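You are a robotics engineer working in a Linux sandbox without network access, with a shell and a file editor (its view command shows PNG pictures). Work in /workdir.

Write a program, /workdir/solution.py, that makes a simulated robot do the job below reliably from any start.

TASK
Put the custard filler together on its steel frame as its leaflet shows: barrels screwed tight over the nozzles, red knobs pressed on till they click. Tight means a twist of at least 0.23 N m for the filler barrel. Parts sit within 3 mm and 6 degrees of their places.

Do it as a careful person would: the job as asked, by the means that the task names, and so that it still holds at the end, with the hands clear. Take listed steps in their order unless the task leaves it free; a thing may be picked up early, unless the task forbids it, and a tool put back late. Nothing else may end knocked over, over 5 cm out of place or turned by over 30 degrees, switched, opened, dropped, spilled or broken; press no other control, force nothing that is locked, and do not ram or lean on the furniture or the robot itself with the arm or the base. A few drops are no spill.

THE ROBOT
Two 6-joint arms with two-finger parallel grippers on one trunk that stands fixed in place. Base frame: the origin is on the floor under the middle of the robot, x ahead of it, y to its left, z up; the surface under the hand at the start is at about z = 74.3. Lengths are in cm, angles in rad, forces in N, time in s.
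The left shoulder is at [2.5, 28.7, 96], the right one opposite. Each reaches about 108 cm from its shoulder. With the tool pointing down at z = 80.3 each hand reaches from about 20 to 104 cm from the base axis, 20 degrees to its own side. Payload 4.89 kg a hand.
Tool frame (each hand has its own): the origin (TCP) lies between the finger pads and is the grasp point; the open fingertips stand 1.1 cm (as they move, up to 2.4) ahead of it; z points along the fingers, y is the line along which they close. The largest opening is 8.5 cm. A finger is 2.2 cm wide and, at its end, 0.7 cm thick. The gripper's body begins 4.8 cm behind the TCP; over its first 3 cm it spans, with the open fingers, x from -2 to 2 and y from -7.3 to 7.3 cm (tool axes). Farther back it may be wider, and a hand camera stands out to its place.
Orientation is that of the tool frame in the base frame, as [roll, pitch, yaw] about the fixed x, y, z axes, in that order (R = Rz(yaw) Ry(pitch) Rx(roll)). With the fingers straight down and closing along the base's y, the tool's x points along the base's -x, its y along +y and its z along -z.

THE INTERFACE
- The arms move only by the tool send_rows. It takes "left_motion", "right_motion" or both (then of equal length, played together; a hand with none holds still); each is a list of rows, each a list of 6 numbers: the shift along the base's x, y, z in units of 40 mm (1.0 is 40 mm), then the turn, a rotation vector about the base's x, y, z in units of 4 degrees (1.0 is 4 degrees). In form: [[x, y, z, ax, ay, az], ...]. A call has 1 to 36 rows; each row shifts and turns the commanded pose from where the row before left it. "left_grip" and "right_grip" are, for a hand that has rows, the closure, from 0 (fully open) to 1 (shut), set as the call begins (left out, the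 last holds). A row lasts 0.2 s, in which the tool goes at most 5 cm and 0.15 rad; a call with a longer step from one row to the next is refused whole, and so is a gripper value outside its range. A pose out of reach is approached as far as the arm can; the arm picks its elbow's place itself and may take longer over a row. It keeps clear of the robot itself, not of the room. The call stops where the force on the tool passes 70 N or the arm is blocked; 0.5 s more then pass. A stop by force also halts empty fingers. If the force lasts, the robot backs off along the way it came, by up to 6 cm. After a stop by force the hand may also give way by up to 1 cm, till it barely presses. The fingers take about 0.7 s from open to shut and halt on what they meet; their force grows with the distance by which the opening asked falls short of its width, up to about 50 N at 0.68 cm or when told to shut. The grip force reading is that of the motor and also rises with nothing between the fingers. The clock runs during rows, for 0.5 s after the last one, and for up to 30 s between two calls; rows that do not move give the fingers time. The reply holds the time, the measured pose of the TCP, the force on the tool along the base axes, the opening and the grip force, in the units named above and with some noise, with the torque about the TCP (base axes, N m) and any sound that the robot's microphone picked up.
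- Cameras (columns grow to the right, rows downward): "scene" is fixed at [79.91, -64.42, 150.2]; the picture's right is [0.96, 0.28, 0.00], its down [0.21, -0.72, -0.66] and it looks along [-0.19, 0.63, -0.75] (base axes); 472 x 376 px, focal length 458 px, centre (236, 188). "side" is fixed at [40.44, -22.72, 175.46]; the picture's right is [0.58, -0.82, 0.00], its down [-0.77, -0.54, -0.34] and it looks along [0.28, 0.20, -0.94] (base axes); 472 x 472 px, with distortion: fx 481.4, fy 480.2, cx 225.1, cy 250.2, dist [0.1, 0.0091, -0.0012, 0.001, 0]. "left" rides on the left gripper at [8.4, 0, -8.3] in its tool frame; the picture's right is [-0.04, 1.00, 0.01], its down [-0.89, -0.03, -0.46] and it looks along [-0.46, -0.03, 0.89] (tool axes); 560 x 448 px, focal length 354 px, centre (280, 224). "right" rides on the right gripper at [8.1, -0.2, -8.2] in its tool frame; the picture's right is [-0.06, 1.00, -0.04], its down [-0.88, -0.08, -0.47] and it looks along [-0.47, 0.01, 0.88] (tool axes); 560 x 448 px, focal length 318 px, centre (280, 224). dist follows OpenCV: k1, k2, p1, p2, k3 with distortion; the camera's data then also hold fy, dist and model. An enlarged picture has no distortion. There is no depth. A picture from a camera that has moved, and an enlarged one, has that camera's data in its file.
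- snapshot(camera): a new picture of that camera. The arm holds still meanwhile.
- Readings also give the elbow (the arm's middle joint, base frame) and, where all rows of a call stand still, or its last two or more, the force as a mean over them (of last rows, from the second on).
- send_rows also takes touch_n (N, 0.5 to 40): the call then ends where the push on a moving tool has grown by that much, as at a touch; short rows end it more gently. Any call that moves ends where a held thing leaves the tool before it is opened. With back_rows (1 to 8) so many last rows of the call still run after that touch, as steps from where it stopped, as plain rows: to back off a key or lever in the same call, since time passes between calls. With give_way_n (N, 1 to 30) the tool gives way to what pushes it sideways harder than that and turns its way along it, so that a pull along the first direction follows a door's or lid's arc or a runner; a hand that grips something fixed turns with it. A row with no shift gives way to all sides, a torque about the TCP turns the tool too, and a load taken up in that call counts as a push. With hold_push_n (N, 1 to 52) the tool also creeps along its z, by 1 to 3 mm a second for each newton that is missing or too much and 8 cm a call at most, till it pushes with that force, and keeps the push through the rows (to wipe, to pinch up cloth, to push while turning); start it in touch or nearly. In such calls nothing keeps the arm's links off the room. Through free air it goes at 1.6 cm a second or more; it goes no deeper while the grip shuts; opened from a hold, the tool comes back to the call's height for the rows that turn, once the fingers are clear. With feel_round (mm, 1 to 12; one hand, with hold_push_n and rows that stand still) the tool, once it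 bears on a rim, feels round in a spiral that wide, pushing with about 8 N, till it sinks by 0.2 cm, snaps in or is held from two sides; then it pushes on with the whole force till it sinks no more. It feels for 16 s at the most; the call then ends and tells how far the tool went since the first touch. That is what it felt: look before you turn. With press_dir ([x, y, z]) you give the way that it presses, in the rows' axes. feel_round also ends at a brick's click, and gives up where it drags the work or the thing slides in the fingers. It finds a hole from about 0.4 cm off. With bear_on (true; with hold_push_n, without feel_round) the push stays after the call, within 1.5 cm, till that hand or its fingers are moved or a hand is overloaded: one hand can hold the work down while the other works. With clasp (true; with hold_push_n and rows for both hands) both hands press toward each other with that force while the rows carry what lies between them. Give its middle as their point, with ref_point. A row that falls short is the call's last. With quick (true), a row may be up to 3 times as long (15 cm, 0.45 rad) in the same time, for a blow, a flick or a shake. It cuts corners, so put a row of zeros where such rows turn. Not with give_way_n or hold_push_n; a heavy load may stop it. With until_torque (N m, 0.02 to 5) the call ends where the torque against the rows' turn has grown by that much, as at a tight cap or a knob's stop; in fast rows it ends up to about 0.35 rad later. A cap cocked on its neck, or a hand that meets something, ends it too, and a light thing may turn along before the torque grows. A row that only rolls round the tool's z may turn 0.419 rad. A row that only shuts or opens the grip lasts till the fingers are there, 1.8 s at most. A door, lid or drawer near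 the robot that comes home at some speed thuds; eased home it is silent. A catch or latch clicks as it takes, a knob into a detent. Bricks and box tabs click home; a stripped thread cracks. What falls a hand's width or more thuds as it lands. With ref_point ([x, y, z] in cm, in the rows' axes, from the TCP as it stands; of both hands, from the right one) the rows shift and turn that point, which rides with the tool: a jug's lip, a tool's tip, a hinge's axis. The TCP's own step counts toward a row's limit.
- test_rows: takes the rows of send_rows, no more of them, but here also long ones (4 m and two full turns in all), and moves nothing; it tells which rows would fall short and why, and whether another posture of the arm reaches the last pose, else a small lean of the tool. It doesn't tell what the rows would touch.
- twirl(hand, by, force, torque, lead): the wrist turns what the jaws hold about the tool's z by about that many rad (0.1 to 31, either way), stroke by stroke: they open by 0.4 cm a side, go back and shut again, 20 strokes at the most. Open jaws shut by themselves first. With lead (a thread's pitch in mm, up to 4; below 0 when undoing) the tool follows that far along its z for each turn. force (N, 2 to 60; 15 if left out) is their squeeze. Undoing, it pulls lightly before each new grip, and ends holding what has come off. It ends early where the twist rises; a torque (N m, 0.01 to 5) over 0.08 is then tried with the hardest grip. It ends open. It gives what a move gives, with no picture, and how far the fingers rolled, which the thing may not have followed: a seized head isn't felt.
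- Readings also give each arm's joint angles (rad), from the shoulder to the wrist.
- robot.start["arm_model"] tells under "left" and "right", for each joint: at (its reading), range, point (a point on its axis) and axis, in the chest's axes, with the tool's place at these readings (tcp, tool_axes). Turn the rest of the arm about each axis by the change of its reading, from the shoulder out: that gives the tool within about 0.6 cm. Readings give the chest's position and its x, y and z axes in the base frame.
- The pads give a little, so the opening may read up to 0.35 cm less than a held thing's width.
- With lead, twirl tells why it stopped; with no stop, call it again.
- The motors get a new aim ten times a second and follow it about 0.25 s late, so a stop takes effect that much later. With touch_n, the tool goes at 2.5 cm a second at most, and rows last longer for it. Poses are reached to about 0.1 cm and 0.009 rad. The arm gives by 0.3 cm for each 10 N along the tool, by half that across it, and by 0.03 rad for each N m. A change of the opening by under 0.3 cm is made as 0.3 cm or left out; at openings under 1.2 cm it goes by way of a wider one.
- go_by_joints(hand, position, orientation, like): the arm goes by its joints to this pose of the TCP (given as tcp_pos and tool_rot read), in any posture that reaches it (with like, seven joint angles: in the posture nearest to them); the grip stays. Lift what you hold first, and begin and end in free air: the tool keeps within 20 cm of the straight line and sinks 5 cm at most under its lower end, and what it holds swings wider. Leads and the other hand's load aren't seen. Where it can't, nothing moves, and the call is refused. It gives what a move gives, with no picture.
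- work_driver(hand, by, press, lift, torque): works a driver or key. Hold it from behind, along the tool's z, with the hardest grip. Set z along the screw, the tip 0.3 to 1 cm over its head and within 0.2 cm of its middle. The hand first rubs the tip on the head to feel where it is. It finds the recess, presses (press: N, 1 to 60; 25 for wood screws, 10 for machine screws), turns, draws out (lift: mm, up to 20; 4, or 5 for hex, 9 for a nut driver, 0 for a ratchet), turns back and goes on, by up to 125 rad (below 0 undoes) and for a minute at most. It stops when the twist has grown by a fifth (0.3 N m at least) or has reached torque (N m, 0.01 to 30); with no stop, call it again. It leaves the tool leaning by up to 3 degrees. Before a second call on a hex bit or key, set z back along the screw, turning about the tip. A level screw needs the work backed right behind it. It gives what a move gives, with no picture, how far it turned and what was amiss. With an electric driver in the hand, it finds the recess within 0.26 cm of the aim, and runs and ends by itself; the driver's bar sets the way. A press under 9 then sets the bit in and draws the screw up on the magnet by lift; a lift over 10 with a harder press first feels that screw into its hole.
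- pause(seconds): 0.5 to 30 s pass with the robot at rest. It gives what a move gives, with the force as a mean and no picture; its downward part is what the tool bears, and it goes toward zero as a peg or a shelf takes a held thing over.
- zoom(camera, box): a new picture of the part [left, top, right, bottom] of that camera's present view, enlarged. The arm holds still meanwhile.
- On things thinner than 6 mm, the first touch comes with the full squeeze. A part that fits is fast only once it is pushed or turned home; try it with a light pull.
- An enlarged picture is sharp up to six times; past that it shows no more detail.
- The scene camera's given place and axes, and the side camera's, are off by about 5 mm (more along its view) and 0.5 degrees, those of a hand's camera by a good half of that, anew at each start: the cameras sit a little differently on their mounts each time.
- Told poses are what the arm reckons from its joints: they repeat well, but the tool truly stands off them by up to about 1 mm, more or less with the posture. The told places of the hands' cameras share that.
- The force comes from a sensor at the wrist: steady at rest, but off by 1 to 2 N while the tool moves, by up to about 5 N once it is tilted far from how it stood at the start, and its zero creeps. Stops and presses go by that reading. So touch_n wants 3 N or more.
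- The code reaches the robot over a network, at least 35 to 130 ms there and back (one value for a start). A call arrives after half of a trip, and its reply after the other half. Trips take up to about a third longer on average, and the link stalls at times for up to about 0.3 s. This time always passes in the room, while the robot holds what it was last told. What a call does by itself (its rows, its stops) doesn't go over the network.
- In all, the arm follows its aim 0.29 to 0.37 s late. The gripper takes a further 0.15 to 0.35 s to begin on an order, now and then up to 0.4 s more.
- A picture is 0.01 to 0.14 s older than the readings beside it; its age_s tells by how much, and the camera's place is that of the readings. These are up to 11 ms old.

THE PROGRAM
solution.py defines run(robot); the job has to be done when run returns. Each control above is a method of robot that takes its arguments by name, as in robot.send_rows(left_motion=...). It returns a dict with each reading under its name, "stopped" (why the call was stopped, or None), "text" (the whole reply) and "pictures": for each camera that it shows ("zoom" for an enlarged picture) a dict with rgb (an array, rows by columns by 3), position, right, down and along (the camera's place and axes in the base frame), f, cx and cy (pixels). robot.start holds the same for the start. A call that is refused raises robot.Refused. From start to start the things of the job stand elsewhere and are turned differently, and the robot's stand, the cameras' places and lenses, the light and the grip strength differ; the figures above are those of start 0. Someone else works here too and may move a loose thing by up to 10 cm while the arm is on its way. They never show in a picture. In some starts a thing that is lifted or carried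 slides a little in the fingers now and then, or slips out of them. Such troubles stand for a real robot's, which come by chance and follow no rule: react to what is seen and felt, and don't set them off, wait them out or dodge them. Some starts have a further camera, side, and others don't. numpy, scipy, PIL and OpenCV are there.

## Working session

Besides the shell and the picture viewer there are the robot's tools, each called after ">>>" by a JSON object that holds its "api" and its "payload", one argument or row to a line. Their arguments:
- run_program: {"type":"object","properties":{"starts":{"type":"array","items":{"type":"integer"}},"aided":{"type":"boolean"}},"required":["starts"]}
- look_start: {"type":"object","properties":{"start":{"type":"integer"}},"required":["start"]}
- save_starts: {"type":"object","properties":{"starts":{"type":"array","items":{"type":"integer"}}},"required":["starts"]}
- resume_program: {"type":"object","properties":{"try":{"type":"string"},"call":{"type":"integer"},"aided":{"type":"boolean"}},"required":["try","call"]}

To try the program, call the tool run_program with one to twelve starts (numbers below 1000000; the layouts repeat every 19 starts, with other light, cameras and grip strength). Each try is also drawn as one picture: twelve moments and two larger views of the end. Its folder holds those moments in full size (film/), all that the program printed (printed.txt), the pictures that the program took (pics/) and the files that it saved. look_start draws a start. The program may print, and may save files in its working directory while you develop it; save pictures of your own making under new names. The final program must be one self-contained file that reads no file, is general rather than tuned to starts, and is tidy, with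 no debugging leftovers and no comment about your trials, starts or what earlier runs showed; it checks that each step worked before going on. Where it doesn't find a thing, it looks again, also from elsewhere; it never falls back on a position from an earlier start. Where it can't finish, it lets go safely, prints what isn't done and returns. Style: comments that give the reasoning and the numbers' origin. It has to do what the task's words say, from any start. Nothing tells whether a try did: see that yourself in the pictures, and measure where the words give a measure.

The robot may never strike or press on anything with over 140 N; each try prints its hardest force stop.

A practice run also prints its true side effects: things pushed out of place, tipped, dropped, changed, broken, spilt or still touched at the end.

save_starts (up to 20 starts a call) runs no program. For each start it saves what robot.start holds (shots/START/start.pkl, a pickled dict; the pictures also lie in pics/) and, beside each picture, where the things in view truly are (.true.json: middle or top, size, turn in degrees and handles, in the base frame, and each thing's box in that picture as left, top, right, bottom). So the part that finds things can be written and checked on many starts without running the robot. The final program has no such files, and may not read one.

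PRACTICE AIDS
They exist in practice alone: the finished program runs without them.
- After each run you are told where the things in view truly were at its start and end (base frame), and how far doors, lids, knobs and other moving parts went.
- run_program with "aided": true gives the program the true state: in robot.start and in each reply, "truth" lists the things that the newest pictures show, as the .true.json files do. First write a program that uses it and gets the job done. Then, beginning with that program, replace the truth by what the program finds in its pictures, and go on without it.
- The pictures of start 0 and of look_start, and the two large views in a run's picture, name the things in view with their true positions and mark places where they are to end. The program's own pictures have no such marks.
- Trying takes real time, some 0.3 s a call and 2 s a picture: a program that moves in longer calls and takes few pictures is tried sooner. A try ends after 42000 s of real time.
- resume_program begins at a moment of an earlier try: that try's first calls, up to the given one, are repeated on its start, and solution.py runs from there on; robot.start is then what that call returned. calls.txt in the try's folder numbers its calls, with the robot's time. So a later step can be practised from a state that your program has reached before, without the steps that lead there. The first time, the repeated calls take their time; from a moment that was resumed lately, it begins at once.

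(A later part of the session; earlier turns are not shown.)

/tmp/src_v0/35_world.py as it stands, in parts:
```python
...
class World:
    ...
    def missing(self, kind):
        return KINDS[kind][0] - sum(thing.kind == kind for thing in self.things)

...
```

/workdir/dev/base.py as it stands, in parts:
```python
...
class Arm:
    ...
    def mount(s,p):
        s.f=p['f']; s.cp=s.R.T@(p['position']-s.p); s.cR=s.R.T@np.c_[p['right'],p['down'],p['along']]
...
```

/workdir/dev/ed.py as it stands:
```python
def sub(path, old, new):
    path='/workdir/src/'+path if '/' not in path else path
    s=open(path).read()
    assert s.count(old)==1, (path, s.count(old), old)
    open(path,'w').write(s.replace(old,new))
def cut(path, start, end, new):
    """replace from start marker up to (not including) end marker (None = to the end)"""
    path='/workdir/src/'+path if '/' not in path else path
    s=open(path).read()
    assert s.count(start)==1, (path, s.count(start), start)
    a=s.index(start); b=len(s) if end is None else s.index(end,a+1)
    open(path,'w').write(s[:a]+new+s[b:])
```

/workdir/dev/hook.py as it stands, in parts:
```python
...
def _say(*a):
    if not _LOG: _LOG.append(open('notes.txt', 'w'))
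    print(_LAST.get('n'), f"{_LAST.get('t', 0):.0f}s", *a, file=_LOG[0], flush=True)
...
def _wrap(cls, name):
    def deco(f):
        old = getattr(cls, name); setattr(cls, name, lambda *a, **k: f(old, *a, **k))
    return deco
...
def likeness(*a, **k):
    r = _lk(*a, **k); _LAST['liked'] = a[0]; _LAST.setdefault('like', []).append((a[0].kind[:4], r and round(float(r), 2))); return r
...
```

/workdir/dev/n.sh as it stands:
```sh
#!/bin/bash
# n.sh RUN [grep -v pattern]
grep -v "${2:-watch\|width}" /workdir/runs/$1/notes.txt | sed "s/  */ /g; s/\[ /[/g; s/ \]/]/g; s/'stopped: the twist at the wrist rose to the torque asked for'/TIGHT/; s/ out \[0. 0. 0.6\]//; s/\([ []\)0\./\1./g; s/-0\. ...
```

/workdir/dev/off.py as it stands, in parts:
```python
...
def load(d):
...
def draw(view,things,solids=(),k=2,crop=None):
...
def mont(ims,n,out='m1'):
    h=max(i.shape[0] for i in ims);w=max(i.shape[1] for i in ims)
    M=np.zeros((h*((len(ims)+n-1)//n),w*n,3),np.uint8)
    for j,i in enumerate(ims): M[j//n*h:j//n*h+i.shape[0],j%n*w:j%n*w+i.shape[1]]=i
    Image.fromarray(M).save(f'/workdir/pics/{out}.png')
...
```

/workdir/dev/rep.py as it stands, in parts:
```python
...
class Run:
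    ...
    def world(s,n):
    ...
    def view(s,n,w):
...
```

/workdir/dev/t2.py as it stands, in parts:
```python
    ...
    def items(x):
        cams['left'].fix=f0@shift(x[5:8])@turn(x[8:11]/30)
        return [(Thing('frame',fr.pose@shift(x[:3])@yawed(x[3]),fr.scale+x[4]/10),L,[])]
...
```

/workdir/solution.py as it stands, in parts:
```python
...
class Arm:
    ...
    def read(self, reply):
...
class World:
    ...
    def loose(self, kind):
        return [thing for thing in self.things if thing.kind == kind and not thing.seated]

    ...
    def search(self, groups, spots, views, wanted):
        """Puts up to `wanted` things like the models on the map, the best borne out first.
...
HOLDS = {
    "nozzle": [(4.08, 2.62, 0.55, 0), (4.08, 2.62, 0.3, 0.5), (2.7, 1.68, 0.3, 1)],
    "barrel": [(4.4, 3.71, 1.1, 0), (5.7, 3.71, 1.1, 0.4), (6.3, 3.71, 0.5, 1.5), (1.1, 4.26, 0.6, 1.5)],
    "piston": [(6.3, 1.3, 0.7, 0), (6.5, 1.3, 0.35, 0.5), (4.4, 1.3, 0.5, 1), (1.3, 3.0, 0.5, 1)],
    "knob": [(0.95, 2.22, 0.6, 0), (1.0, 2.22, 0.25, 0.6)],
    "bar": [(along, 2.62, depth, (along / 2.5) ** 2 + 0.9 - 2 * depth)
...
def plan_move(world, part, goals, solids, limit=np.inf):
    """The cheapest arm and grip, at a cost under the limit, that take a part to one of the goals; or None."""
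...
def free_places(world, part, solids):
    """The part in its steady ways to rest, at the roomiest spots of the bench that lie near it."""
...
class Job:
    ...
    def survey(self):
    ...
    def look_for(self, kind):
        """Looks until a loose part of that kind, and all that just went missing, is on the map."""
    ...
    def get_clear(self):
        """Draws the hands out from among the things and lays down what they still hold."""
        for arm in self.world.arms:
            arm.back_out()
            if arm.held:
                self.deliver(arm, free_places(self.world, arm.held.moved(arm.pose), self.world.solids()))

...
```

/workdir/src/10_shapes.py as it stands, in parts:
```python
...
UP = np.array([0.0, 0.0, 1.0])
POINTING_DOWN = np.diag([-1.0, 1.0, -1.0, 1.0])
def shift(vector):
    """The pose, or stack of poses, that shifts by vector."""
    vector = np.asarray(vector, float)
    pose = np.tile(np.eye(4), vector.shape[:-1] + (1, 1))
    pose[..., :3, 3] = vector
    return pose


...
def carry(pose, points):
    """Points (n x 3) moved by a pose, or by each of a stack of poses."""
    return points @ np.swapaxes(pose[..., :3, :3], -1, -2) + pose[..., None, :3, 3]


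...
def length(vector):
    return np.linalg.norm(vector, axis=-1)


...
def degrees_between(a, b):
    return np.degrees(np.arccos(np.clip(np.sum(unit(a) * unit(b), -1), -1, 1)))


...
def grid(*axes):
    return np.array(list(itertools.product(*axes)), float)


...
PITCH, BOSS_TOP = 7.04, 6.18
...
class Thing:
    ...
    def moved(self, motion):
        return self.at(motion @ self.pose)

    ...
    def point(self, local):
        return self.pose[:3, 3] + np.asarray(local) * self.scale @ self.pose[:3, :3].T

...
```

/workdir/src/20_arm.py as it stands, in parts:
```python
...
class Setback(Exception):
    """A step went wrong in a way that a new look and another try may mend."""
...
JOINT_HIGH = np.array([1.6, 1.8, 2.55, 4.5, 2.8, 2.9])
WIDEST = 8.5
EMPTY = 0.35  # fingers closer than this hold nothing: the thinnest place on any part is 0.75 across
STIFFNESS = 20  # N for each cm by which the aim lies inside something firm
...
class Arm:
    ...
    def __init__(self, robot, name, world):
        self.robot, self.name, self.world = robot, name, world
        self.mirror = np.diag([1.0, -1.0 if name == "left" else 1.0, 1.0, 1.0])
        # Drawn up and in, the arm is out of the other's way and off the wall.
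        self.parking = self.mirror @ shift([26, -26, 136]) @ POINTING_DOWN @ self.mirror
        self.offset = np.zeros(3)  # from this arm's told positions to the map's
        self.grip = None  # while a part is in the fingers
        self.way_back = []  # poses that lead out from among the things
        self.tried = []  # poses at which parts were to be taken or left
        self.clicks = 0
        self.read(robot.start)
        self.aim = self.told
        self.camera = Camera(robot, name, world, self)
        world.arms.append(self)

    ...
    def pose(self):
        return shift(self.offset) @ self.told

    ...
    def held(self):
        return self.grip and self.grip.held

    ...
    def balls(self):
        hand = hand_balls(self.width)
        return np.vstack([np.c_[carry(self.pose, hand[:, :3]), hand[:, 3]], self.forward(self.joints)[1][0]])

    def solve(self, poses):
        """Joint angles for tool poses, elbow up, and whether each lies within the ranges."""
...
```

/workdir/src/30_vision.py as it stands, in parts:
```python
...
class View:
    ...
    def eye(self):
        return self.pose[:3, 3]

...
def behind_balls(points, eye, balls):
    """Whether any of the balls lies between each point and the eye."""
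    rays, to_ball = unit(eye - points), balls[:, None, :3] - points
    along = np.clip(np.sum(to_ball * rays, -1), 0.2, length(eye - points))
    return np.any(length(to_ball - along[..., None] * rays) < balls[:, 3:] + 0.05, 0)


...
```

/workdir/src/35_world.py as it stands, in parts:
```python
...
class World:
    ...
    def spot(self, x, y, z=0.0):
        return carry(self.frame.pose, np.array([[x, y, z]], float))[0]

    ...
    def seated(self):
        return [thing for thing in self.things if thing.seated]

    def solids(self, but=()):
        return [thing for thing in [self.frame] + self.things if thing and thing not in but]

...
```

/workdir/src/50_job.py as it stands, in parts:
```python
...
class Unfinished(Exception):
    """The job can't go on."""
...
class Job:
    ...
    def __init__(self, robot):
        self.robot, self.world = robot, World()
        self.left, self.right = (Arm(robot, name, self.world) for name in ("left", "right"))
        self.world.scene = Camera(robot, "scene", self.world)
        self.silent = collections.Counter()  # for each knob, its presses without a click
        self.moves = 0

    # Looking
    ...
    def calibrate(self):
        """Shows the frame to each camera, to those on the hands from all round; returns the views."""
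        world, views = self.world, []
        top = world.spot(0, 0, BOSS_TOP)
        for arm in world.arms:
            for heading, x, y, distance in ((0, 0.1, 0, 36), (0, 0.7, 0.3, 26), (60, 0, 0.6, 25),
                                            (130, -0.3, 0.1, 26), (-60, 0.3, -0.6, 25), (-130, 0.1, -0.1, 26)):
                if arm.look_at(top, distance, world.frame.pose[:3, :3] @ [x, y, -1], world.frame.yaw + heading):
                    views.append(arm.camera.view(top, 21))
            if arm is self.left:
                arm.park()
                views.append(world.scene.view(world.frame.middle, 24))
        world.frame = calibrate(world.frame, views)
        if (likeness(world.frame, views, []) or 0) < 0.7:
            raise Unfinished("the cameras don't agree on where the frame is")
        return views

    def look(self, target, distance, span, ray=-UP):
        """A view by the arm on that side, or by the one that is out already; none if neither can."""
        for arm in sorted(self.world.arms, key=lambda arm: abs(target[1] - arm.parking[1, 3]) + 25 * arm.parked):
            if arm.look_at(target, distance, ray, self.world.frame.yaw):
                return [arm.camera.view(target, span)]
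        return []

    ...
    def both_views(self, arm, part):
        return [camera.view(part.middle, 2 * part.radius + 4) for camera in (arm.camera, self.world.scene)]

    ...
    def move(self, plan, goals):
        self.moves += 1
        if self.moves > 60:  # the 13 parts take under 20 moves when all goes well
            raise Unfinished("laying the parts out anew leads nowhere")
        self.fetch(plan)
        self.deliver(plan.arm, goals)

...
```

```bash
cd /workdir/dev && cat > show2.py <<'EOF'
from rep import *
ims=[]; kind=sys.argv[1]
for a in sys.argv[2:]:
    if '_' in a: R=Run(a); continue
    n=int(a); w=R.world(n); v=R.view(n,w); held=[x.held.moved(x.pose) for x in w.arms if x.held]
    ts=[t for t in held+w.things if t.kind==kind]
    print(n,[likeness(t,[v],w.solids(but=[t])) for t in ts])
    im=draw(v,ts,w.solids(),k=1); im=cv2.resize(im,(560,448),interpolation=cv2.INTER_AREA); cv2.putText(im,a,(5,15),0,.5,(255,255,0)); ims.append(im)
mont(ims,min(2,len(ims)))
EOF
python show2.py bar 016_start204 425 426; for d in ../runs/01[346]_*; do [ -f $d/notes.txt ] && grep "in_place" $d/notes.txt | grep -o "bar[0-9.]*$" | grep -v barr | tr '\n' ' '; done
```

```text
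425 [np.float64(0.9369369369369369)]
426 [np.float64(0.1276595744680851)]
bar0.94 bar0.95 bar0.92 bar0.97 bar0.92 bar0.93 bar0.97 bar0.98 bar0.97 bar0.91 bar0.95 bar0.92 bar0.96 bar0.95 bar0.98 bar0.52 bar0.98 bar0.94 bar0.92 bar0.98 bar0.96 
```

View /workdir/pics/m1.png

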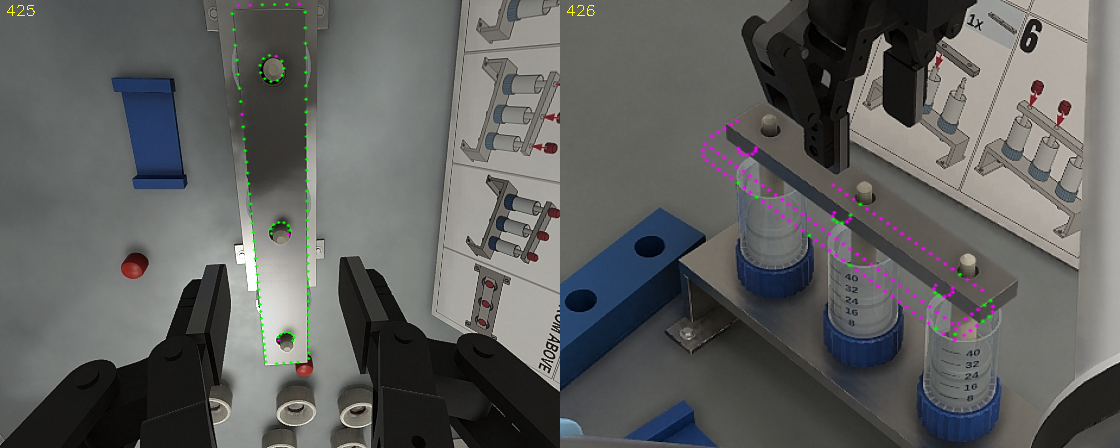

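```bash
cd /workdir/dev && cat > t19.py <<'EOF'
"""how well does the frame match in each scene view?"""
from rep import *
for a in sys.argv[1:]:
    R=Run(a); out=[]
    for m in R.meta:
        if m['hand']=='scene' and 'both_views' in m['tag']:
            w=R.world(m['n']); v=R.view(m['n'],w)
            ts=[w.frame]+[t for t in w.seated() if t.kind in('barrel','bar')]
            sc=[likeness(t,[v],w.solids(but=[t])) for t in ts]; sc=[s for s in sc if s is not None]
            out.append(f"{m['n']}:{np.mean(sc):.1f}" if sc else f"{m['n']}:-")
            if '-v' in os.environ.get('V',''): print(m['n'],np.round(m['pic']['position'],2),np.round(m['pic']['along'],4),m['pic']['f'],m['pic']['cx'],m['pic']['cy'])
    print(a,' '.join(out))
EOF
V=-v python t19.py 016_start204 | tail -22
```

```text
265 [ 16.19 -28.81 154.28] [ 0.55  0.44 -0.71] 3050.0 836.5 427.0
288 [ 16.19 -28.81 154.28] [ 0.55  0.44 -0.71] 2647.8 363.1 322.9
296 [ 16.19 -28.81 154.28] [ 0.55  0.44 -0.71] 2738.1 364.7 263.1
307 [ 16.19 -28.81 154.28] [ 0.55  0.44 -0.71] 2738.1 364.7 247.0
323 [ 16.19 -28.81 154.28] [ 0.55  0.44 -0.71] 2399.3 358.2 437.1
332 [ 16.19 -28.81 154.28] [ 0.55  0.44 -0.71] 2525.6 357.2 301.8
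348 [ 16.19 -28.81 154.28] [ 0.55  0.44 -0.71] 2312.6 226.9 344.3
357 [ 16.19 -28.81 154.28] [ 0.55  0.44 -0.71] 2458.7 226.4 207.3
394 [ 16.19 -28.81 154.28] [ 0.55  0.44 -0.71] 2210.6 95.3 248.6
402 [ 16.19 -28.81 154.28] [ 0.55  0.44 -0.71] 2340.8 98.4 110.0
418 [ 16.19 -28.81 154.28] [ 0.55  0.44 -0.71] 1460.3 228.8 286.7
426 [ 16.19 -28.81 154.28] [ 0.55  0.44 -0.71] 1506.0 230.1 236.7
450 [ 16.19 -28.81 154.28] [ 0.55  0.44 -0.71] 3050.0 227.0 403.1
458 [ 16.19 -28.81 154.28] [ 0.55  0.44 -0.71] 3089.1 223.9 333.2
469 [ 16.19 -28.81 154.28] [ 0.55  0.44 -0.71] 3046.7 224.1 328.3
503 [ 16.19 -28.81 154.28] [ 0.55  0.44 -0.71] 3050.0 388.4 516.6
511 [ 16.19 -28.81 154.28] [ 0.55  0.44 -0.71] 3089.1 387.3 448.2
523 [ 16.19 -28.81 154.28] [ 0.55  0.44 -0.71] 3046.7 385.2 441.7
539 [ 16.19 -28.81 154.28] [ 0.55  0.44 -0.71] 3046.7 42.0 280.5
547 [ 16.19 -28.81 154.28] [ 0.55  0.44 -0.71] 3050.0 47.8 205.9
559 [ 16.19 -28.81 154.28] [ 0.55  0.44 -0.71] 3046.7 48.0 202.9
016_start204 110:- 118:- 134:- 142:- 158:- 166:- 182:- 190:- 201:- 230:- 238:- 249:- 265:- 288:- 296:- 307:- 323:- 332:- 348:- 357:- 394:0.2 402:0.1 418:0.1 426:0.1 450:- 458:- 469:- 503:- 511:- 523:- 539:- 547:- 559:-
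```

```bash
cd /workdir/dev && cat > show3.py <<'EOF'
from rep import *
ims=[]
for a in sys.argv[1:]:
    if '_' in a: R=Run(a); continue
    n=int(a); w=R.world(n); v=R.view(n,w); held=[x.held.moved(x.pose) for x in w.arms if x.held]
    im=draw(v,held+w.solids(),w.solids(),k=1); im=cv2.resize(im,(360,288),interpolation=cv2.INTER_AREA); cv2.putText(im,a,(5,15),0,.5,(255,255,0)); ims.append(im)
mont(ims,min(4,len(ims)))
EOF
python show3.py 016_start204 307 332 357 394 402 458 511 559; ./n.sh 016_start204 "watch\|width" 230 | sed -n '48,90p'
```

```text
332 794s FETCH piston [47.12 10.08 79.74] left cost .3 grip .0 pick .1 tilt 0
348 820s held [.06 .01 -.09] [-. -.8 .] before err [-.08 -. -.03] tilt .3/0 after err [.03 .06 .06] tilt 1.0/0 pist0.86 pist0.9 pist0.9 pist0.9
352 832s lower True [.03 .05 .12] tilt 1 seat F 7.4 
357 837s in_place True seen [-.02 -.03 .1] .4 err [-.02 .07 -.06] tilt .0/1 pist0.89
357 837s FETCH piston [83.9 -15.44 79.76] right cost .8 grip .0 pick .1 tilt 9
370 861s SETBACK the piston slipped out
371 863s LOOK_FOR piston {'piston': 1}
377 868s found [('piston', array([83.91, -15.36, 79.76]), 'err [.01 .04 -.04] tilt .0/0')] missing {} moul0.91 pist0.95
377 868s FETCH piston [83.91 -15.36 79.76] right cost 1.1 grip .0 pick .5 tilt 9
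394 902s held [. . .] [-. -. .] before err [-.09 -.13 .01] tilt .2/0 after err [-.09 -.13 .01] tilt .2/0 pist0.5 pist0.53 pist0.53 pist0.53
397 913s lower True [-.05 -.08 -.03] tilt 9 seat F 2.5 
402 918s in_place True seen [.01 -.01 -.05] .0 err [-.04 -.03 .04] tilt .0/0 pist0.65
402 918s FETCH bar [58.18 15.46 76.91] right cost .6 grip .0 pick .1 tilt 0
418 947s held [.1 .02 .3] [.1 -.1 .3] before err [. -.04 .29] tilt .1/0 after err [.04 .06 -.02] tilt .2/0 bar0.6 bar0.57 bar0.58 bar0.59
421 955s lower True [.06 -.03 .02] tilt 0 seat F 1.1 
426 959s in_place False seen [-.02 -.04 .02] .1 err [.08 .17 -.02] tilt .0/0 bar0.52
426 959s SETBACK the bar didn't stay in its place
426 959s LOOK_FOR bar {'bar': 1}
432 967s found [('bar', array([69.28, 12.37, 90.68]), 'err [.08 .17 -.02] tilt .0/0')] missing {} rack0.73 rest0.73 knob0.83 bar0.89
432 967s FETCH knob [67.66 -15.79 75.99] left cost .7 grip .0 pick .3 tilt 0
450 1006s held [-.02 .03 .1] [. .5 -.] before err [-.11 .08 .04] tilt .3/0 after err [-.11 .05 -.06] tilt .4/0 knob0.94 knob0.97 knob0.97 knob0.97
453 1012s lower True [.02 .01 -.07] tilt 0 seat F 2.2 
458 1017s in_place True seen [.02 .03 -.07] .4 err [-.12 -.03 .01] tilt .0/0 knob0.98
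465 1029s send_rows ['heard: snap']
469 1032s in_place True seen [. . -.07] .4 err [-.02 .07 .01] tilt .0/0 knob0.97
469 1032s press 17.6
469 1032s FETCH knob [52.6 3.35 75.99] left cost .5 grip .0 pick .2 tilt 0
480 1052s SETBACK the knob slipped out
481 1054s LOOK_FOR knob {'knob': 1}
487 1060s found [('knob', array([53.57, 2.87, 75.97]), 'err [-.03 -.03 -.03] tilt .0/0')] missing {} rack0.98 rest0.51 moul0.72 moul0.72 knob0.94 knob0.94
487 1060s FETCH knob [54.5 -6.3 75.99] left cost .5 grip .0 pick .3 tilt 0
503 1088s held [-.1 -.02 .03] [. .3 -.] before err [-.02 .08 -.04] tilt .2/0 after err [-.11 .03 -.07] tilt .5/0 knob0.95 knob0.92 knob0.92 knob0.92
506 1095s lower True [-. . -.05] tilt 0 seat F 1.7 
511 1099s in_place True seen [.02 . -.03] .5 err [-.09 -.03 .01] tilt .0/0 knob0.97
519 1112s send_rows ['heard: snap']
523 1115s in_place True seen [.02 .03 -.09] .4 err [.01 -.03 .01] tilt .0/0 knob0.97
523 1115s press 27.4
523 1115s FETCH knob [53.57 2.87 75.97] left cost .5 grip .0 pick .3 tilt 0
539 1141s held [. .02 .06] [. .2 -.] before err [-.1 .03 -.01] tilt .2/0 after err [-.09 .01 -.08] tilt .5/0 knob0.95 knob0.95 knob0.95 knob0.95
542 1148s lower True [.03 . -.05] tilt 0 seat F 1.8 
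547 1152s in_place True seen [.01 . -.02] .5 err [-.04 -.03 .01] tilt .0/0 knob1.0
555 1165s send_rows ['heard: snap']
559 1168s in_place True seen [.01 -.01 -.05] .5 err [-.04 .07 .01] tilt .0/0 knob1.0
```

View /workdir/pics/m1.png

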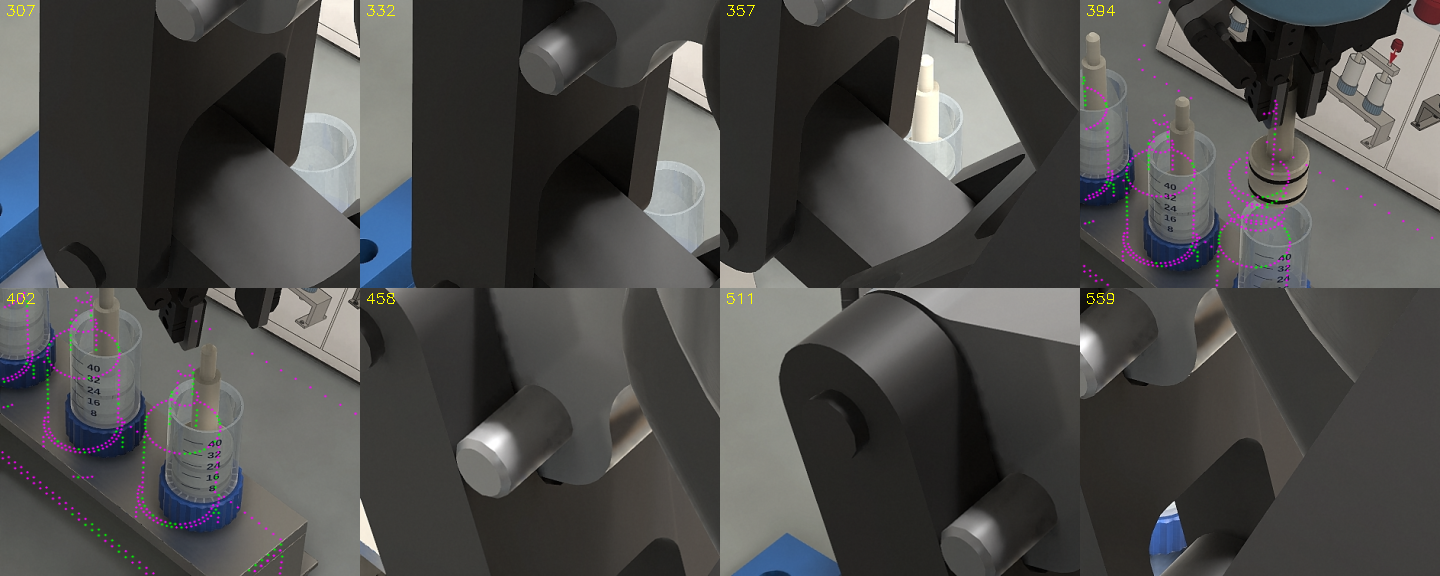

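```bash
cd /workdir/dev && ls ../shots | tr '\n' ' '; cat > t20.py <<'EOF'
from rep import *
for d in sorted(glob.glob('/workdir/runs/01[346]_*')):
    try: R=Run(d)
    except Exception as e: continue
    ms=[m for m in R.meta if m['hand']=='scene' and 'calibrate' in m['tag']]
    later=[m for m in R.meta if 'watch' in m['tag']]
    if not ms or not later: continue
    w=R.world(later[0]['n']); v=R.view(ms[0]['n'],w)
    pts=w.frame.point(grid([0],[-9,-7,0,7,9],[5,10,15,20]))
    hid=[]
    for a in w.arms:
        a.told=a.aim=a.parking; a.joints=a.solve(a.told)[0]; hid.append(behind_balls(pts,v.eye,a.balls()).mean())
    s=int(d.split('start')[1])
    print(d[-12:],s%19,v.eye.round(0),w.frame.pose[:3,3].round(0),'like',likeness(w.frame,[v],[]),'hidden',hid)
EOF
python t20.py | sed 's/\(like 0\...\)[0-9]*/\1/'; python - <<'EOF'
import pickle,glob,numpy as np
for f in sorted(glob.glob('/workdir/shots/*/start.pkl'),key=lambda f:int(f.split('/')[3])%19):
    s=pickle.load(open(f,'rb')); n=int(f.split('/')[3]); print(n,n%19,np.round(s['pictures']['scene']['position']),end=' | ')
EOF
```

```text
0 1 10 11 12 13 14 15 16 17 18 19 2 3 4 5 6 7 8 9 s/013_start0 0 [ 80. -65. 151.] [73. -5. 74.] like 0.87 hidden [np.float64(0.0), np.float64(0.0)]
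s/013_start1 1 [ 92. -42. 160.] [77. 10. 75.] like 0.94 hidden [np.float64(0.0), np.float64(0.0)]
s/013_start3 3 [ 21. -24. 158.] [66. 32. 74.] like 0.78 hidden [np.float64(0.0), np.float64(1.0)]
s/013_start5 5 [ 77. -40. 148.] [64. 17. 75.] like 0.89 hidden [np.float64(0.0), np.float64(0.0)]
s/013_start7 7 [ 70. -60. 139.] [75. 15. 74.] like 0.86 hidden [np.float64(0.0), np.float64(0.0)]
s/013_start8 8 [ 62. -48. 160.] [82.  7. 73.] like 0.88 hidden [np.float64(0.0), np.float64(0.0)]
014_start192 2 [ 89. -27. 140.] [66. 29. 74.] like 0.83 hidden [np.float64(0.0), np.float64(0.0)]
014_start199 9 [ 46. -36. 140.] [67. 30. 74.] like 0.78 hidden [np.float64(0.0), np.float64(0.0)]
014_start201 11 [ 94. -21. 154.] [68. 30. 75.] like 0.88 hidden [np.float64(0.0), np.float64(0.0)]
014_start203 13 [129. -49. 163.] [83. 34. 74.] like 0.84 hidden [np.float64(0.0), np.float64(0.0)]
014_start208 18 [ 80. -84. 161.] [71.  6. 73.] like 0.83 hidden [np.float64(0.0), np.float64(0.0)]
016_start194 4 [ 79. -19. 155.] [69. 35. 73.] like 0.93 hidden [np.float64(0.0), np.float64(0.0)]
016_start196 6 [ 72. -59. 152.] [72. -4. 73.] like 0.85 hidden [np.float64(0.0), np.float64(0.0)]
016_start200 10 [ 41. -46. 135.] [65. 17. 75.] like 0.87 hidden [np.float64(0.0), np.float64(0.0)]
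016_start202 12 [ 33. -87. 160.] [73. 12. 74.] like 0.78 hidden [np.float64(0.0), np.float64(0.0)]
016_start204 14 [ 16. -29. 154.] [69. 12. 75.] like None hidden [np.float64(0.0), np.float64(1.0)]
016_start205 15 [ 22. -33. 163.] [73. 10. 75.] like None hidden [np.float64(0.0), np.float64(1.0)]
016_start206 16 [ 23. -80. 154.] [73.  9. 74.] like 0.84 hidden [np.float64(0.0), np.float64(0.0)]
016_start207 17 [ 76. -69. 160.] [79. 27. 75.] like 0.84 hidden [np.float64(0.0), np.float64(0.0)]
016_start209 0 [ 32. -68. 141.] [73. -5. 74.] like 0.83 hidden [np.float64(0.0), np.float64(0.0)]
016_start210 1 [ 72. -45. 164.] [77.  9. 74.] like 0.91 hidden [np.float64(0.0), np.float64(0.0)]
016_start212 3 [108. -35. 178.] [66. 32. 74.] like 0.87 hidden [np.float64(0.0), np.float64(0.0)]
016_start214 5 [ 10. -17. 157.] [64. 17. 74.] like 0.83 hidden [np.float64(0.0), np.float64(0.0)]
19 0 [ 52. -78. 138.] | 0 0 [ 80. -64. 150.] | 1 1 [ 92. -42. 160.] | 2 2 [ 87. -65. 153.] | 3 3 [ 21. -24. 159.] | 4 4 [ 98. -14. 148.] | 5 5 [ 77. -40. 149.] | 6 6 [ 17. -59. 139.] | 7 7 [ 70. -60. 139.] | 8 8 [ 62. -49. 161.] | 9 9 [ 98. -48. 171.] | 10 10 [ 90. -28. 151.] | 11 11 [100. -25. 147.] | 12 12 [ 10. -45. 191.] | 13 13 [ 65. -19. 166.] | 14 14 [ 76. -47. 153.] | 15 15 [ 93. -54. 138.] | 16 16 [ 85. -42. 150.] | 17 17 [ 92. -47. 183.] | 18 18 [ 17. -25. 159.] | 
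```

```bash
cd /workdir/dev && cat > t21.py <<'EOF'
from rep import *
R=Run('016_start204'); w=R.world(110); a=w.arms[1]; a.width=8.5
data=[]
for d in sorted(glob.glob('/workdir/runs/01[346]_*')):
    try: R=Run(d)
    except Exception as e: continue
    ms=[m for m in R.meta if m['hand']=='scene']
    if ms: data.append((np.array(ms[0]['pic']['position']),ms[-1]['frame'][0]))
rel=np.array([e-f[:3,3] for e,f in data]); print('dist',length(rel).min(),length(rel).max(),'az',np.sort(np.degrees(np.arctan2(rel[:,1],rel[:,0]))).round(),'el',np.sort(90-degrees_between(rel,UP)).round())
rng=np.random.default_rng(0)
def balls(p):
    a.told=a.aim=shift(p)@POINTING_DOWN; a.joints,ok=a.solve(a.told); print(p,ok,a.joints); return a.balls()
B=[balls(p) for p in ([26,-26,136],[30,-56,130],[26,-60,136],[22,-64,124],[30,-66,120])]
res=[]
for i in range(2000):
    f=data[rng.integers(len(data))][1]; az,el,d=np.radians(rng.uniform(-155,-55)),np.radians(rng.uniform(36,58)),rng.uniform(85,145)
    eye=f[:3,3]+d*np.array([np.cos(el)*np.cos(az),np.cos(el)*np.sin(az),np.sin(el)])
    kit=carry(f,grid([0],(-10,0,10),(0,12,24)))
    res.append([behind_balls(kit,eye,b).mean() for b in B])
res=np.array(res); print((res>0).mean(0)); bl=res[res[:,0]>0]; print((bl>0).mean(0),bl.mean(0))
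EOF
python t21.py
```

```text
dist 90.56735394813477 138.08483423034062 az [-148. -143. -142. -140. -139. -129. -123. -119. -112. -112. -111. -111. -110. -108.  -95.  -94.  -92.  -92.  -89.  -89.  -84.  -84.  -80.  -79.  -78.  -73.  -67.  -63.  -61.  -58.] el [38. 38. 39. 41. 41. 42. 42. 42. 43. 43. 44. 44. 48. 50. 50. 50. 52. 52. 52. 53. 53. 53. 54. 55. 55. 56. 56. 56. 58. 58.]
[26, -26, 136] True [ 0.12 -0.43  1.29  0.86  1.57  0.12]
[30, -56, 130] True [-1.03 -0.47  1.5   1.03  1.57 -1.03]
[26, -60, 136] True [-1.25 -0.4   1.28  0.87  1.57 -1.25]
[22, -64, 124] True [-1.46 -0.55  1.7   1.15  1.57 -1.46]
[30, -66, 120] True [-1.19 -0.41  1.74  1.33  1.57 -1.19]
[0.09 0.09 0.09 0.08 0.07]
[1.   0.2  0.25 0.16 0.1 ] [0.78 0.14 0.2  0.11 0.08]
```

```bash
cd /workdir/dev && cat > /tmp/e11.py <<'EOF'
from ed import *
sub('20_arm.py','''        # Drawn up and in, the arm is out of the other's way and off the wall.
        self.parking = self.mirror @ shift([26, -26, 136]) @ POINTING_DOWN @ self.mirror
''','''        self.parking = self.mirror @ PARKING @ self.mirror
''')
sub('20_arm.py','''WIDEST = 8.5
''','''# Drawn up and in, an arm is out of the other's way and off the wall.
PARKING, OUTER_PARKING = shift([[26, -26, 136], [30, -56, 130]]) @ POINTING_DOWN
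WIDEST = 8.5
''')
sub('50_job.py','''        top = world.spot(0, 0, BOSS_TOP)
        for arm in world.arms:
''','''        top, kit = world.spot(0, 0, BOSS_TOP), world.frame.point(grid([0], (-8, 0, 8), (3, 11, 19)))
        if behind_balls(kit, world.scene.mount[:3, 3], self.right.balls()).any():
            self.right.parking = OUTER_PARKING  # out of the fixed camera's line of sight
        for arm in world.arms:
''')
sub('50_job.py','''                views.append(world.scene.view(world.frame.middle, 24))
        world.frame = calibrate(world.frame, views)
        if (likeness(world.frame, views, []) or 0) < 0.7:
            raise Unfinished("the cameras don't agree on where the frame is")
        return views
''','''                from_afar = [world.scene.view(world.frame.middle, 24)]
        world.frame = calibrate(world.frame, views + from_afar)
        if (likeness(world.frame, views, []) or 0) < 0.7:
            raise Setback("the cameras don't agree on where the frame is")
        self.fixed_cameras = [world.scene] if (likeness(world.frame, from_afar, []) or 0) > 0.6 else []
        return views + from_afar * len(self.fixed_cameras)
''')
sub('50_job.py','''        self.moves = 0
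''','''        self.fixed_cameras = []  # those that could be calibrated
        self.moves = 0
''')
sub('50_job.py','''for camera in (arm.camera, self.world.scene)]''','''for camera in [arm.camera] + self.fixed_cameras]''')
sub('50_job.py','''key=lambda arm: abs(target[1] - arm.parking[1, 3]) + 25 * arm.parked):''','''key=lambda arm: arm.mirror[1, 1] * target[1] + 25 * arm.parked):''')
EOF
PYTHONPATH=. python /tmp/e11.py; cat t11.py; cat base.py | head -30; ls
```

```text
"""replay the survey of full runs; prints errors against truth, and peak memory"""
import sys, resource, time
from rep import *
NAMES = {'bar': 'push bar', 'nozzle': 'steel nozzle', 'piston': 'white piston', 'barrel': 'filler barrel', 'knob': 'red knob', 'rack': 'nozzle rack', 'rest': 'bar rest', 'mould': 'small nylon mould'}
def rss(): return resource.getrusage(resource.RUSAGE_SELF).ru_maxrss//1024
for d in sys.argv[1:]:
    r=Run(d); r0=rss(); t0=time.process_time()
    n=r.ns('find_frame')[-1]; w=r.world(n); v=r.view(n,w)
    tr=r.meta[-1]['frame'][0]
    w.frame=find_frame(v,np.array([72,tr[1,3]+3,74.3+BOSS_TOP]))
    views=[r.view(n,w) for n in r.ns('calibrate')]
    for v in views: del v.rgb
    w.frame=calibrate(w.frame,views); lk=likeness(w.frame,views,[])
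    views+=[r.view(m['n'],w) for m in r.meta if 'survey/sweep' in m['tag']]
    w.find_leaflet(views); w.find_missing(views)
    truth={}
    for m in r.meta[:26]:
        for t in m['truth'] or []: truth[(t['name'],tuple(np.round(t['centre'])))]=t
    errs=[]
    for t in w.things:
        c=[length(t.middle-x['centre']) for x in truth.values() if x['name']==NAMES.get(t.kind)]
        if t.kind in NAMES: errs.append((round(float(min(c,default=99)),2),t.kind))
    print(d,'frame',(w.frame.pose[:3,3]-tr[:3,3]).round(2),round(lk,2),'missing',dict(+w.missing),sorted(errs)[-3:],'MB',r0,rss(),'cpu',round(time.process_time()-t0),flush=True)
    del views,v
import numpy as np, cv2, pickle
from scipy.spatial.transform import Rotation as Rot
from PIL import Image
np.set_printoptions(precision=3,suppress=True,linewidth=200)
DOWN=np.diag([-1.,1,-1])
def rv(v): return Rot.from_rotvec(v).as_matrix()
def Rz(d): return rv([0,0,np.radians(d)])
def Ry(d): return rv([0,np.radians(d),0])
def Rx(d): return rv([np.radians(d),0,0])
class Arm:
    def __init__(s,robot,name):
        s.robot,s.n=robot,name; s.take(robot.start if name+'_tcp_pos' in robot.start else robot.pause(seconds=.5))
        s.cp=np.array([8.3,0,-8.3]); s.cR=np.array([[0,1,0],[-.885,0,-.465],[-.465,0,.885]]).T
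        if name in robot.start.get('pictures',{}): s.mount(robot.start['pictures'][name])
        else: s.mount(robot.snapshot(camera=name)['pictures'][name])
    def mount(s,p):
        s.f=p['f']; s.cp=s.R.T@(p['position']-s.p); s.cR=s.R.T@np.c_[p['right'],p['down'],p['along']]
    def take(s,r):
        s.r=r; s.p=np.array(r[s.n+'_tcp_pos']); s.R=Rot.from_euler('xyz',r[s.n+'_tool_rot']).as_matrix()
        s.w=r[s.n+'_width']; s.F=np.array(r[s.n+'_contact_force']); s.T=np.array(r[s.n+'_ft_torque']); return r
    def say(s,tag=''):
        r=s.r
        extra=[l for l in r['text'].split('\n') if not l.startswith(('left_','right_','chest','time_s','stopped in')) and 'joints allow' not in l]
        print(tag,'t',r['time_s'],s.n,s.p,'rot',np.degrees(Rot.from_matrix(s.R@DOWN.T).as_rotvec()).round(2),'w',s.w,'g',r[s.n+'_grasp_force'],'F',s.F,'T',s.T,r['stopped'],extra)
    def rows(s,rows,grip=None,**k):
        k[s.n+'_motion']=[list(map(float,x)) for x in rows]
        if grip is not None: k[s.n+'_grip']=float(grip)
        return s.take(s.robot.send_rows(**k))
    def move(s,p,R=None,step=4.,ang=8.,grip=None,still=0,**k):
        R=s.R if R is None else R
base.py
build.sh
cal
cal.pkl
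cal0.py
cal0_left.pkl
cal0_right.pkl
e1.py
e2.py
e3.py
e4.py
e5.py
ed.py
frames.pkl
hook.py
kin.py
log.sh
mont.py
n.sh
off.py
ortho.py
par.sh
prof.py
rep.py
room.py
show.py
show2.py
show3.py
t1.py
t10.py
t11.py
t12.py
t13.py
t14.py
t15.py
t16.py
t17.py
t18.py
t19.py
t2.py
t20.py
t21.py
t3.py
t4.py
t5.py
t6.py
t7.py
t8.py
t9.py
truth.py
```

```bash
cd /workdir/dev && python -c "import pyflakes" ; cat > extra1.py <<'EOF'


# ---- test of makeshift grips
_TESTS = {(87, -65): 'nozzle', (98, -14): 'knob', (90, -28): 'piston', (85, -42): 'barrel', (93, -54): 'bar'}
_all_grips = grips
@_wrap(Job, 'assemble')
def _f(old, job):
    global grips
    kind = _TESTS.get(tuple(int(v) for v in np.round(job.robot.start['pictures']['scene']['position'][:2])))
    if not kind: return old(job)
    job.survey(); w = job.world
    def attempt(hold):
        global grips
        job.get_clear()
        if w.last_seen is not None or w.missing[kind]: job.look_for(kind)
        grips = _all_grips if hold is None else (lambda k, s, m: [g for g in _all_grips(k, s, m) if abs(g.width - hold.width * s) < 1e-6 and abs(g.cost - hold.cost - 1.125) < 1e-6])
        for part in sorted(w.loose(kind), key=lambda p: -p.tilt):
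            so = w.solids(but=[part]); places = [p for p in free_places(w, part, w.solids()) if p.tilt > 45 or kind == 'bar'][:4]
            plan = plan_move(w, part, places, so, makeshift=hold is not None)
            if plan: return job.move(plan, places)
        _say('no plan')
    holds = list({(h.width, h.cost): h for h in MAKESHIFT_HOLDS[kind]}.values())
    for hold in [None] * (kind not in ('bar', 'barrel')) + 2 * (HOLDS[kind][:1] + holds):
        _say('TEST', hold)
        try: attempt(hold)
        except Setback as e: pass
    grips = _all_grips
EOF
cat build.sh; cd /workdir && cat src/*.py dev/hook.py dev/extra1.py > solution.py && python - <<'EOF'
import symtable,builtins,ast,sys
src=open('/workdir/solution.py').read(); ns={}; exec(compile(src,'s','exec'),ns)
def walk(t):
    for s in t.get_symbols():
        if s.is_global() and s.is_referenced() and s.get_name() not in ns and not hasattr(builtins,s.get_name()): print('undefined',t.get_name(),s.get_name())
    for c in t.get_children(): walk(c)
walk(symtable.symtable(src,'s','exec')); print('ok')
EOF
```

```text
#!/bin/bash
# build.sh [extra files]: development build with hook
cd /workdir; cat src/*.py "$@" dev/hook.py > solution.py; python3 -c "import solution"
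undefined top side
undefined top z
undefined top along
undefined top depth
okTraceback (most recent call last):
  File "<string>", line 1, in <module>
    import pyflakes
ModuleNotFoundError: No module named 'pyflakes'
```

```bash
cd /workdir/dev && cat > mock.py <<'EOF'
"""smoke test: plays solution.py against the recorded pictures and readings of a run"""
import sys,os,re,pickle,glob,numpy as np
from PIL import Image
from scipy.spatial.transform import Rotation as Ro
d='/workdir/runs/'+sys.argv[1]; limit=int(sys.argv[2]) if len(sys.argv)>2 else 10**6
ns={}; exec(compile(open('/workdir/solution.py').read(),'/workdir/solution.py','exec'),ns)
meta=pickle.load(open(d+'/views.pkl','rb')); fs=sorted(glob.glob(d+'/pics/*zoom.png'),key=lambda f:int(os.path.basename(f).split('_')[0]))
lines={int(l.split()[0]):l for l in open(d+'/trace.txt')}
class Stop(BaseException): pass
class Robot:
    class Refused(Exception): pass
    def __init__(s):
        import json
        s.start=pickle.load(open('/workdir/shots/%s/start.pkl'%d.split('start')[-1],'rb')); s.r={k:v for k,v in s.start.items() if k not in('pictures','truth')}; s.i=0; s.n=0
        w=ns['World'](); s.arms={h:ns['Arm'](s,h,w) for h in('left','right')}
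    def test_rows(s,**k): return dict(text='every row is in reach')
    def zoom(s,camera,box):
        if s.i>=len(meta) or s.i>limit or meta[s.i]['hand']!=camera: print('diverged at view',s.i,'of',len(meta)); os._exit(0)
        m=meta[s.i]; s.i+=1; s.n=m['n']
        return dict(text='',truth=m['truth'],pictures=dict(zoom=dict(m['pic'],rgb=np.array(Image.open(fs[s.i-1]).convert('RGB')))))
    def rec(s,word):
        for n in range(s.n+1,meta[s.i]['n'] if s.i<len(meta) else max(lines)):
            if word in lines[n]: s.n=n; return lines[n]
        return ''
    def send_rows(s,**k):
        h='left' if 'left_motion' in k else 'right'; a=s.arms[h]; P=a.told.copy(); assert 1<=len(k[h+'_motion'])<=36
        for row in k[h+'_motion']:
            assert np.linalg.norm(row[:3])*4<=5 and np.radians(np.linalg.norm(row[3:])*4)<=.15
            P[:3,3]+=4*np.array(row[:3]); P[:3,:3]=Ro.from_rotvec(np.radians(row[3:])*4).as_matrix()@P[:3,:3]
        a.told=P; s.r.update({h+'_tcp_pos':list(P[:3,3]),h+'_tool_rot':list(Ro.from_matrix(P[:3,:3]).as_euler('xyz')),h+'_joint angles':list(np.insert(a.solve(P)[0],2,0))},text='',stopped=None)
        if h+'_grip' in k:
            l=s.rec('_grip'); m=re.search(r'\] ([\d.]+) [\d.]+ \[',l); s.r[h+'_width']=float(m.group(1)) if m else 8.5*(1-k[h+'_grip'])
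        import traceback
        if any(f.name=='push_down' for f in traceback.extract_stack()) and s.rec('snap'): s.r['text']='heard: snap'
        return dict(s.r)
    def pause(s,**k): return dict(s.r)
    def twirl(s,**k): return dict(s.r,stopped='the twist at the wrist rose to the torque asked for')
os.chdir('/tmp'); sys.stdout.reconfigure(line_buffering=True); ns['run'](Robot())
EOF
for s in 194 196 200 202 205 207 210 212; do echo $s $(grep -c SETBACK ../runs/016_start$s/notes.txt); done; for s in 0 1 3 5 7 8; do echo $s $(grep -c SETBACK ../runs/013_start$s/notes.txt); done
```

```text
194 0
196 1
200 0
202 1
205 2
207 1
210 1
212 0
0 0
1 2
3 1
5 1
7 1
8 1
```

>>> {"api": "save_starts", "payload": {
  "starts": [194,200,204,207,212]
}}

```text
shots/194: start.pkl, pics/000_scene.true.json, pics/000_right.true.json, pics/000_left.true.json, pics/000_side.true.json
shots/200: start.pkl, pics/000_scene.true.json, pics/000_right.true.json, pics/000_left.true.json, pics/000_side.true.json
shots/204: start.pkl, pics/000_scene.true.json, pics/000_right.true.json, pics/000_left.true.json, pics/000_side.true.json
shots/207: start.pkl, pics/000_scene.true.json, pics/000_right.true.json, pics/000_left.true.json, pics/000_side.true.json
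shots/212: start.pkl, pics/000_scene.true.json, pics/000_right.true.json, pics/000_left.true.json, pics/000_side.true.json
```

```bash
cd /workdir/dev && (python mock.py 016_start212 2>&1 | tail -5; tail -3 /tmp/notes.txt | cut -c1-150; python mock.py 016_start204 2>&1 | tail -5;  tail -3 /tmp/notes.txt | cut -c1-150; head -8 /tmp/trace.txt | cut -c1-150)
```

```text
The custard filler is together.
540 0s   in_place True seen [ 0.01  0.   -0.03] 0.3 err [0.03 0.03 0.03] tilt 0.0/0 knob0.97
540 0s   press 0
542 0s real 101 cpu 121 {'test_rows': 0, 'send_rows': 0, 'zoom': 1, 'twirl': 0} views 133
diverged at view 31 of 137
111 0s   width 2.66 / 2.71
115 0s   held [-0.  0.  0.] [-0. -0. -0.] before err [-1.12 -7.23 -0.03] tilt 0.0/0 after err [-1.12 -7.23 -0.03] tilt 0.0/0 nozz0.22 nozz0.21 nozz0.2
118 0s   lower True [ 0.   0.  -0.6] tilt 0 seat F 0 
1 go/route_to/can_follow test_rows {'right_motion': 12}       ['every row is in reach']
2 look_at/park/go send_rows {'right_motion': 12} 0.0 [np.float64(26.000000000000007), np.float64(-26.000000000000004), np.float64(135.99999999999997)]
3 look_at/route_to/can_follow test_rows {'left_motion': 9}       ['every row is in reach']
4 survey/find_frame/look_at send_rows {'left_motion': 12} 0.0 [np.float64(59.07630902290005), np.float64(12.617243393030535), np.float64(123.786058500
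5 survey/find_frame/view zoom {'camera': 'left', 'box': [116, 26, 443, 287]}       ['']
6 go/route_to/can_follow test_rows {'right_motion': 10}       ['every row is in reach']
7 look_at/park/go send_rows {'right_motion': 10} 0.0 [np.float64(30.000000000000007), np.float64(-55.99999999999999), np.float64(130.0)] 8.51 0.1 [0.0
8 look_at/route_to/can_follow test_rows {'left_motion': 8}       ['every row is in reach']
```

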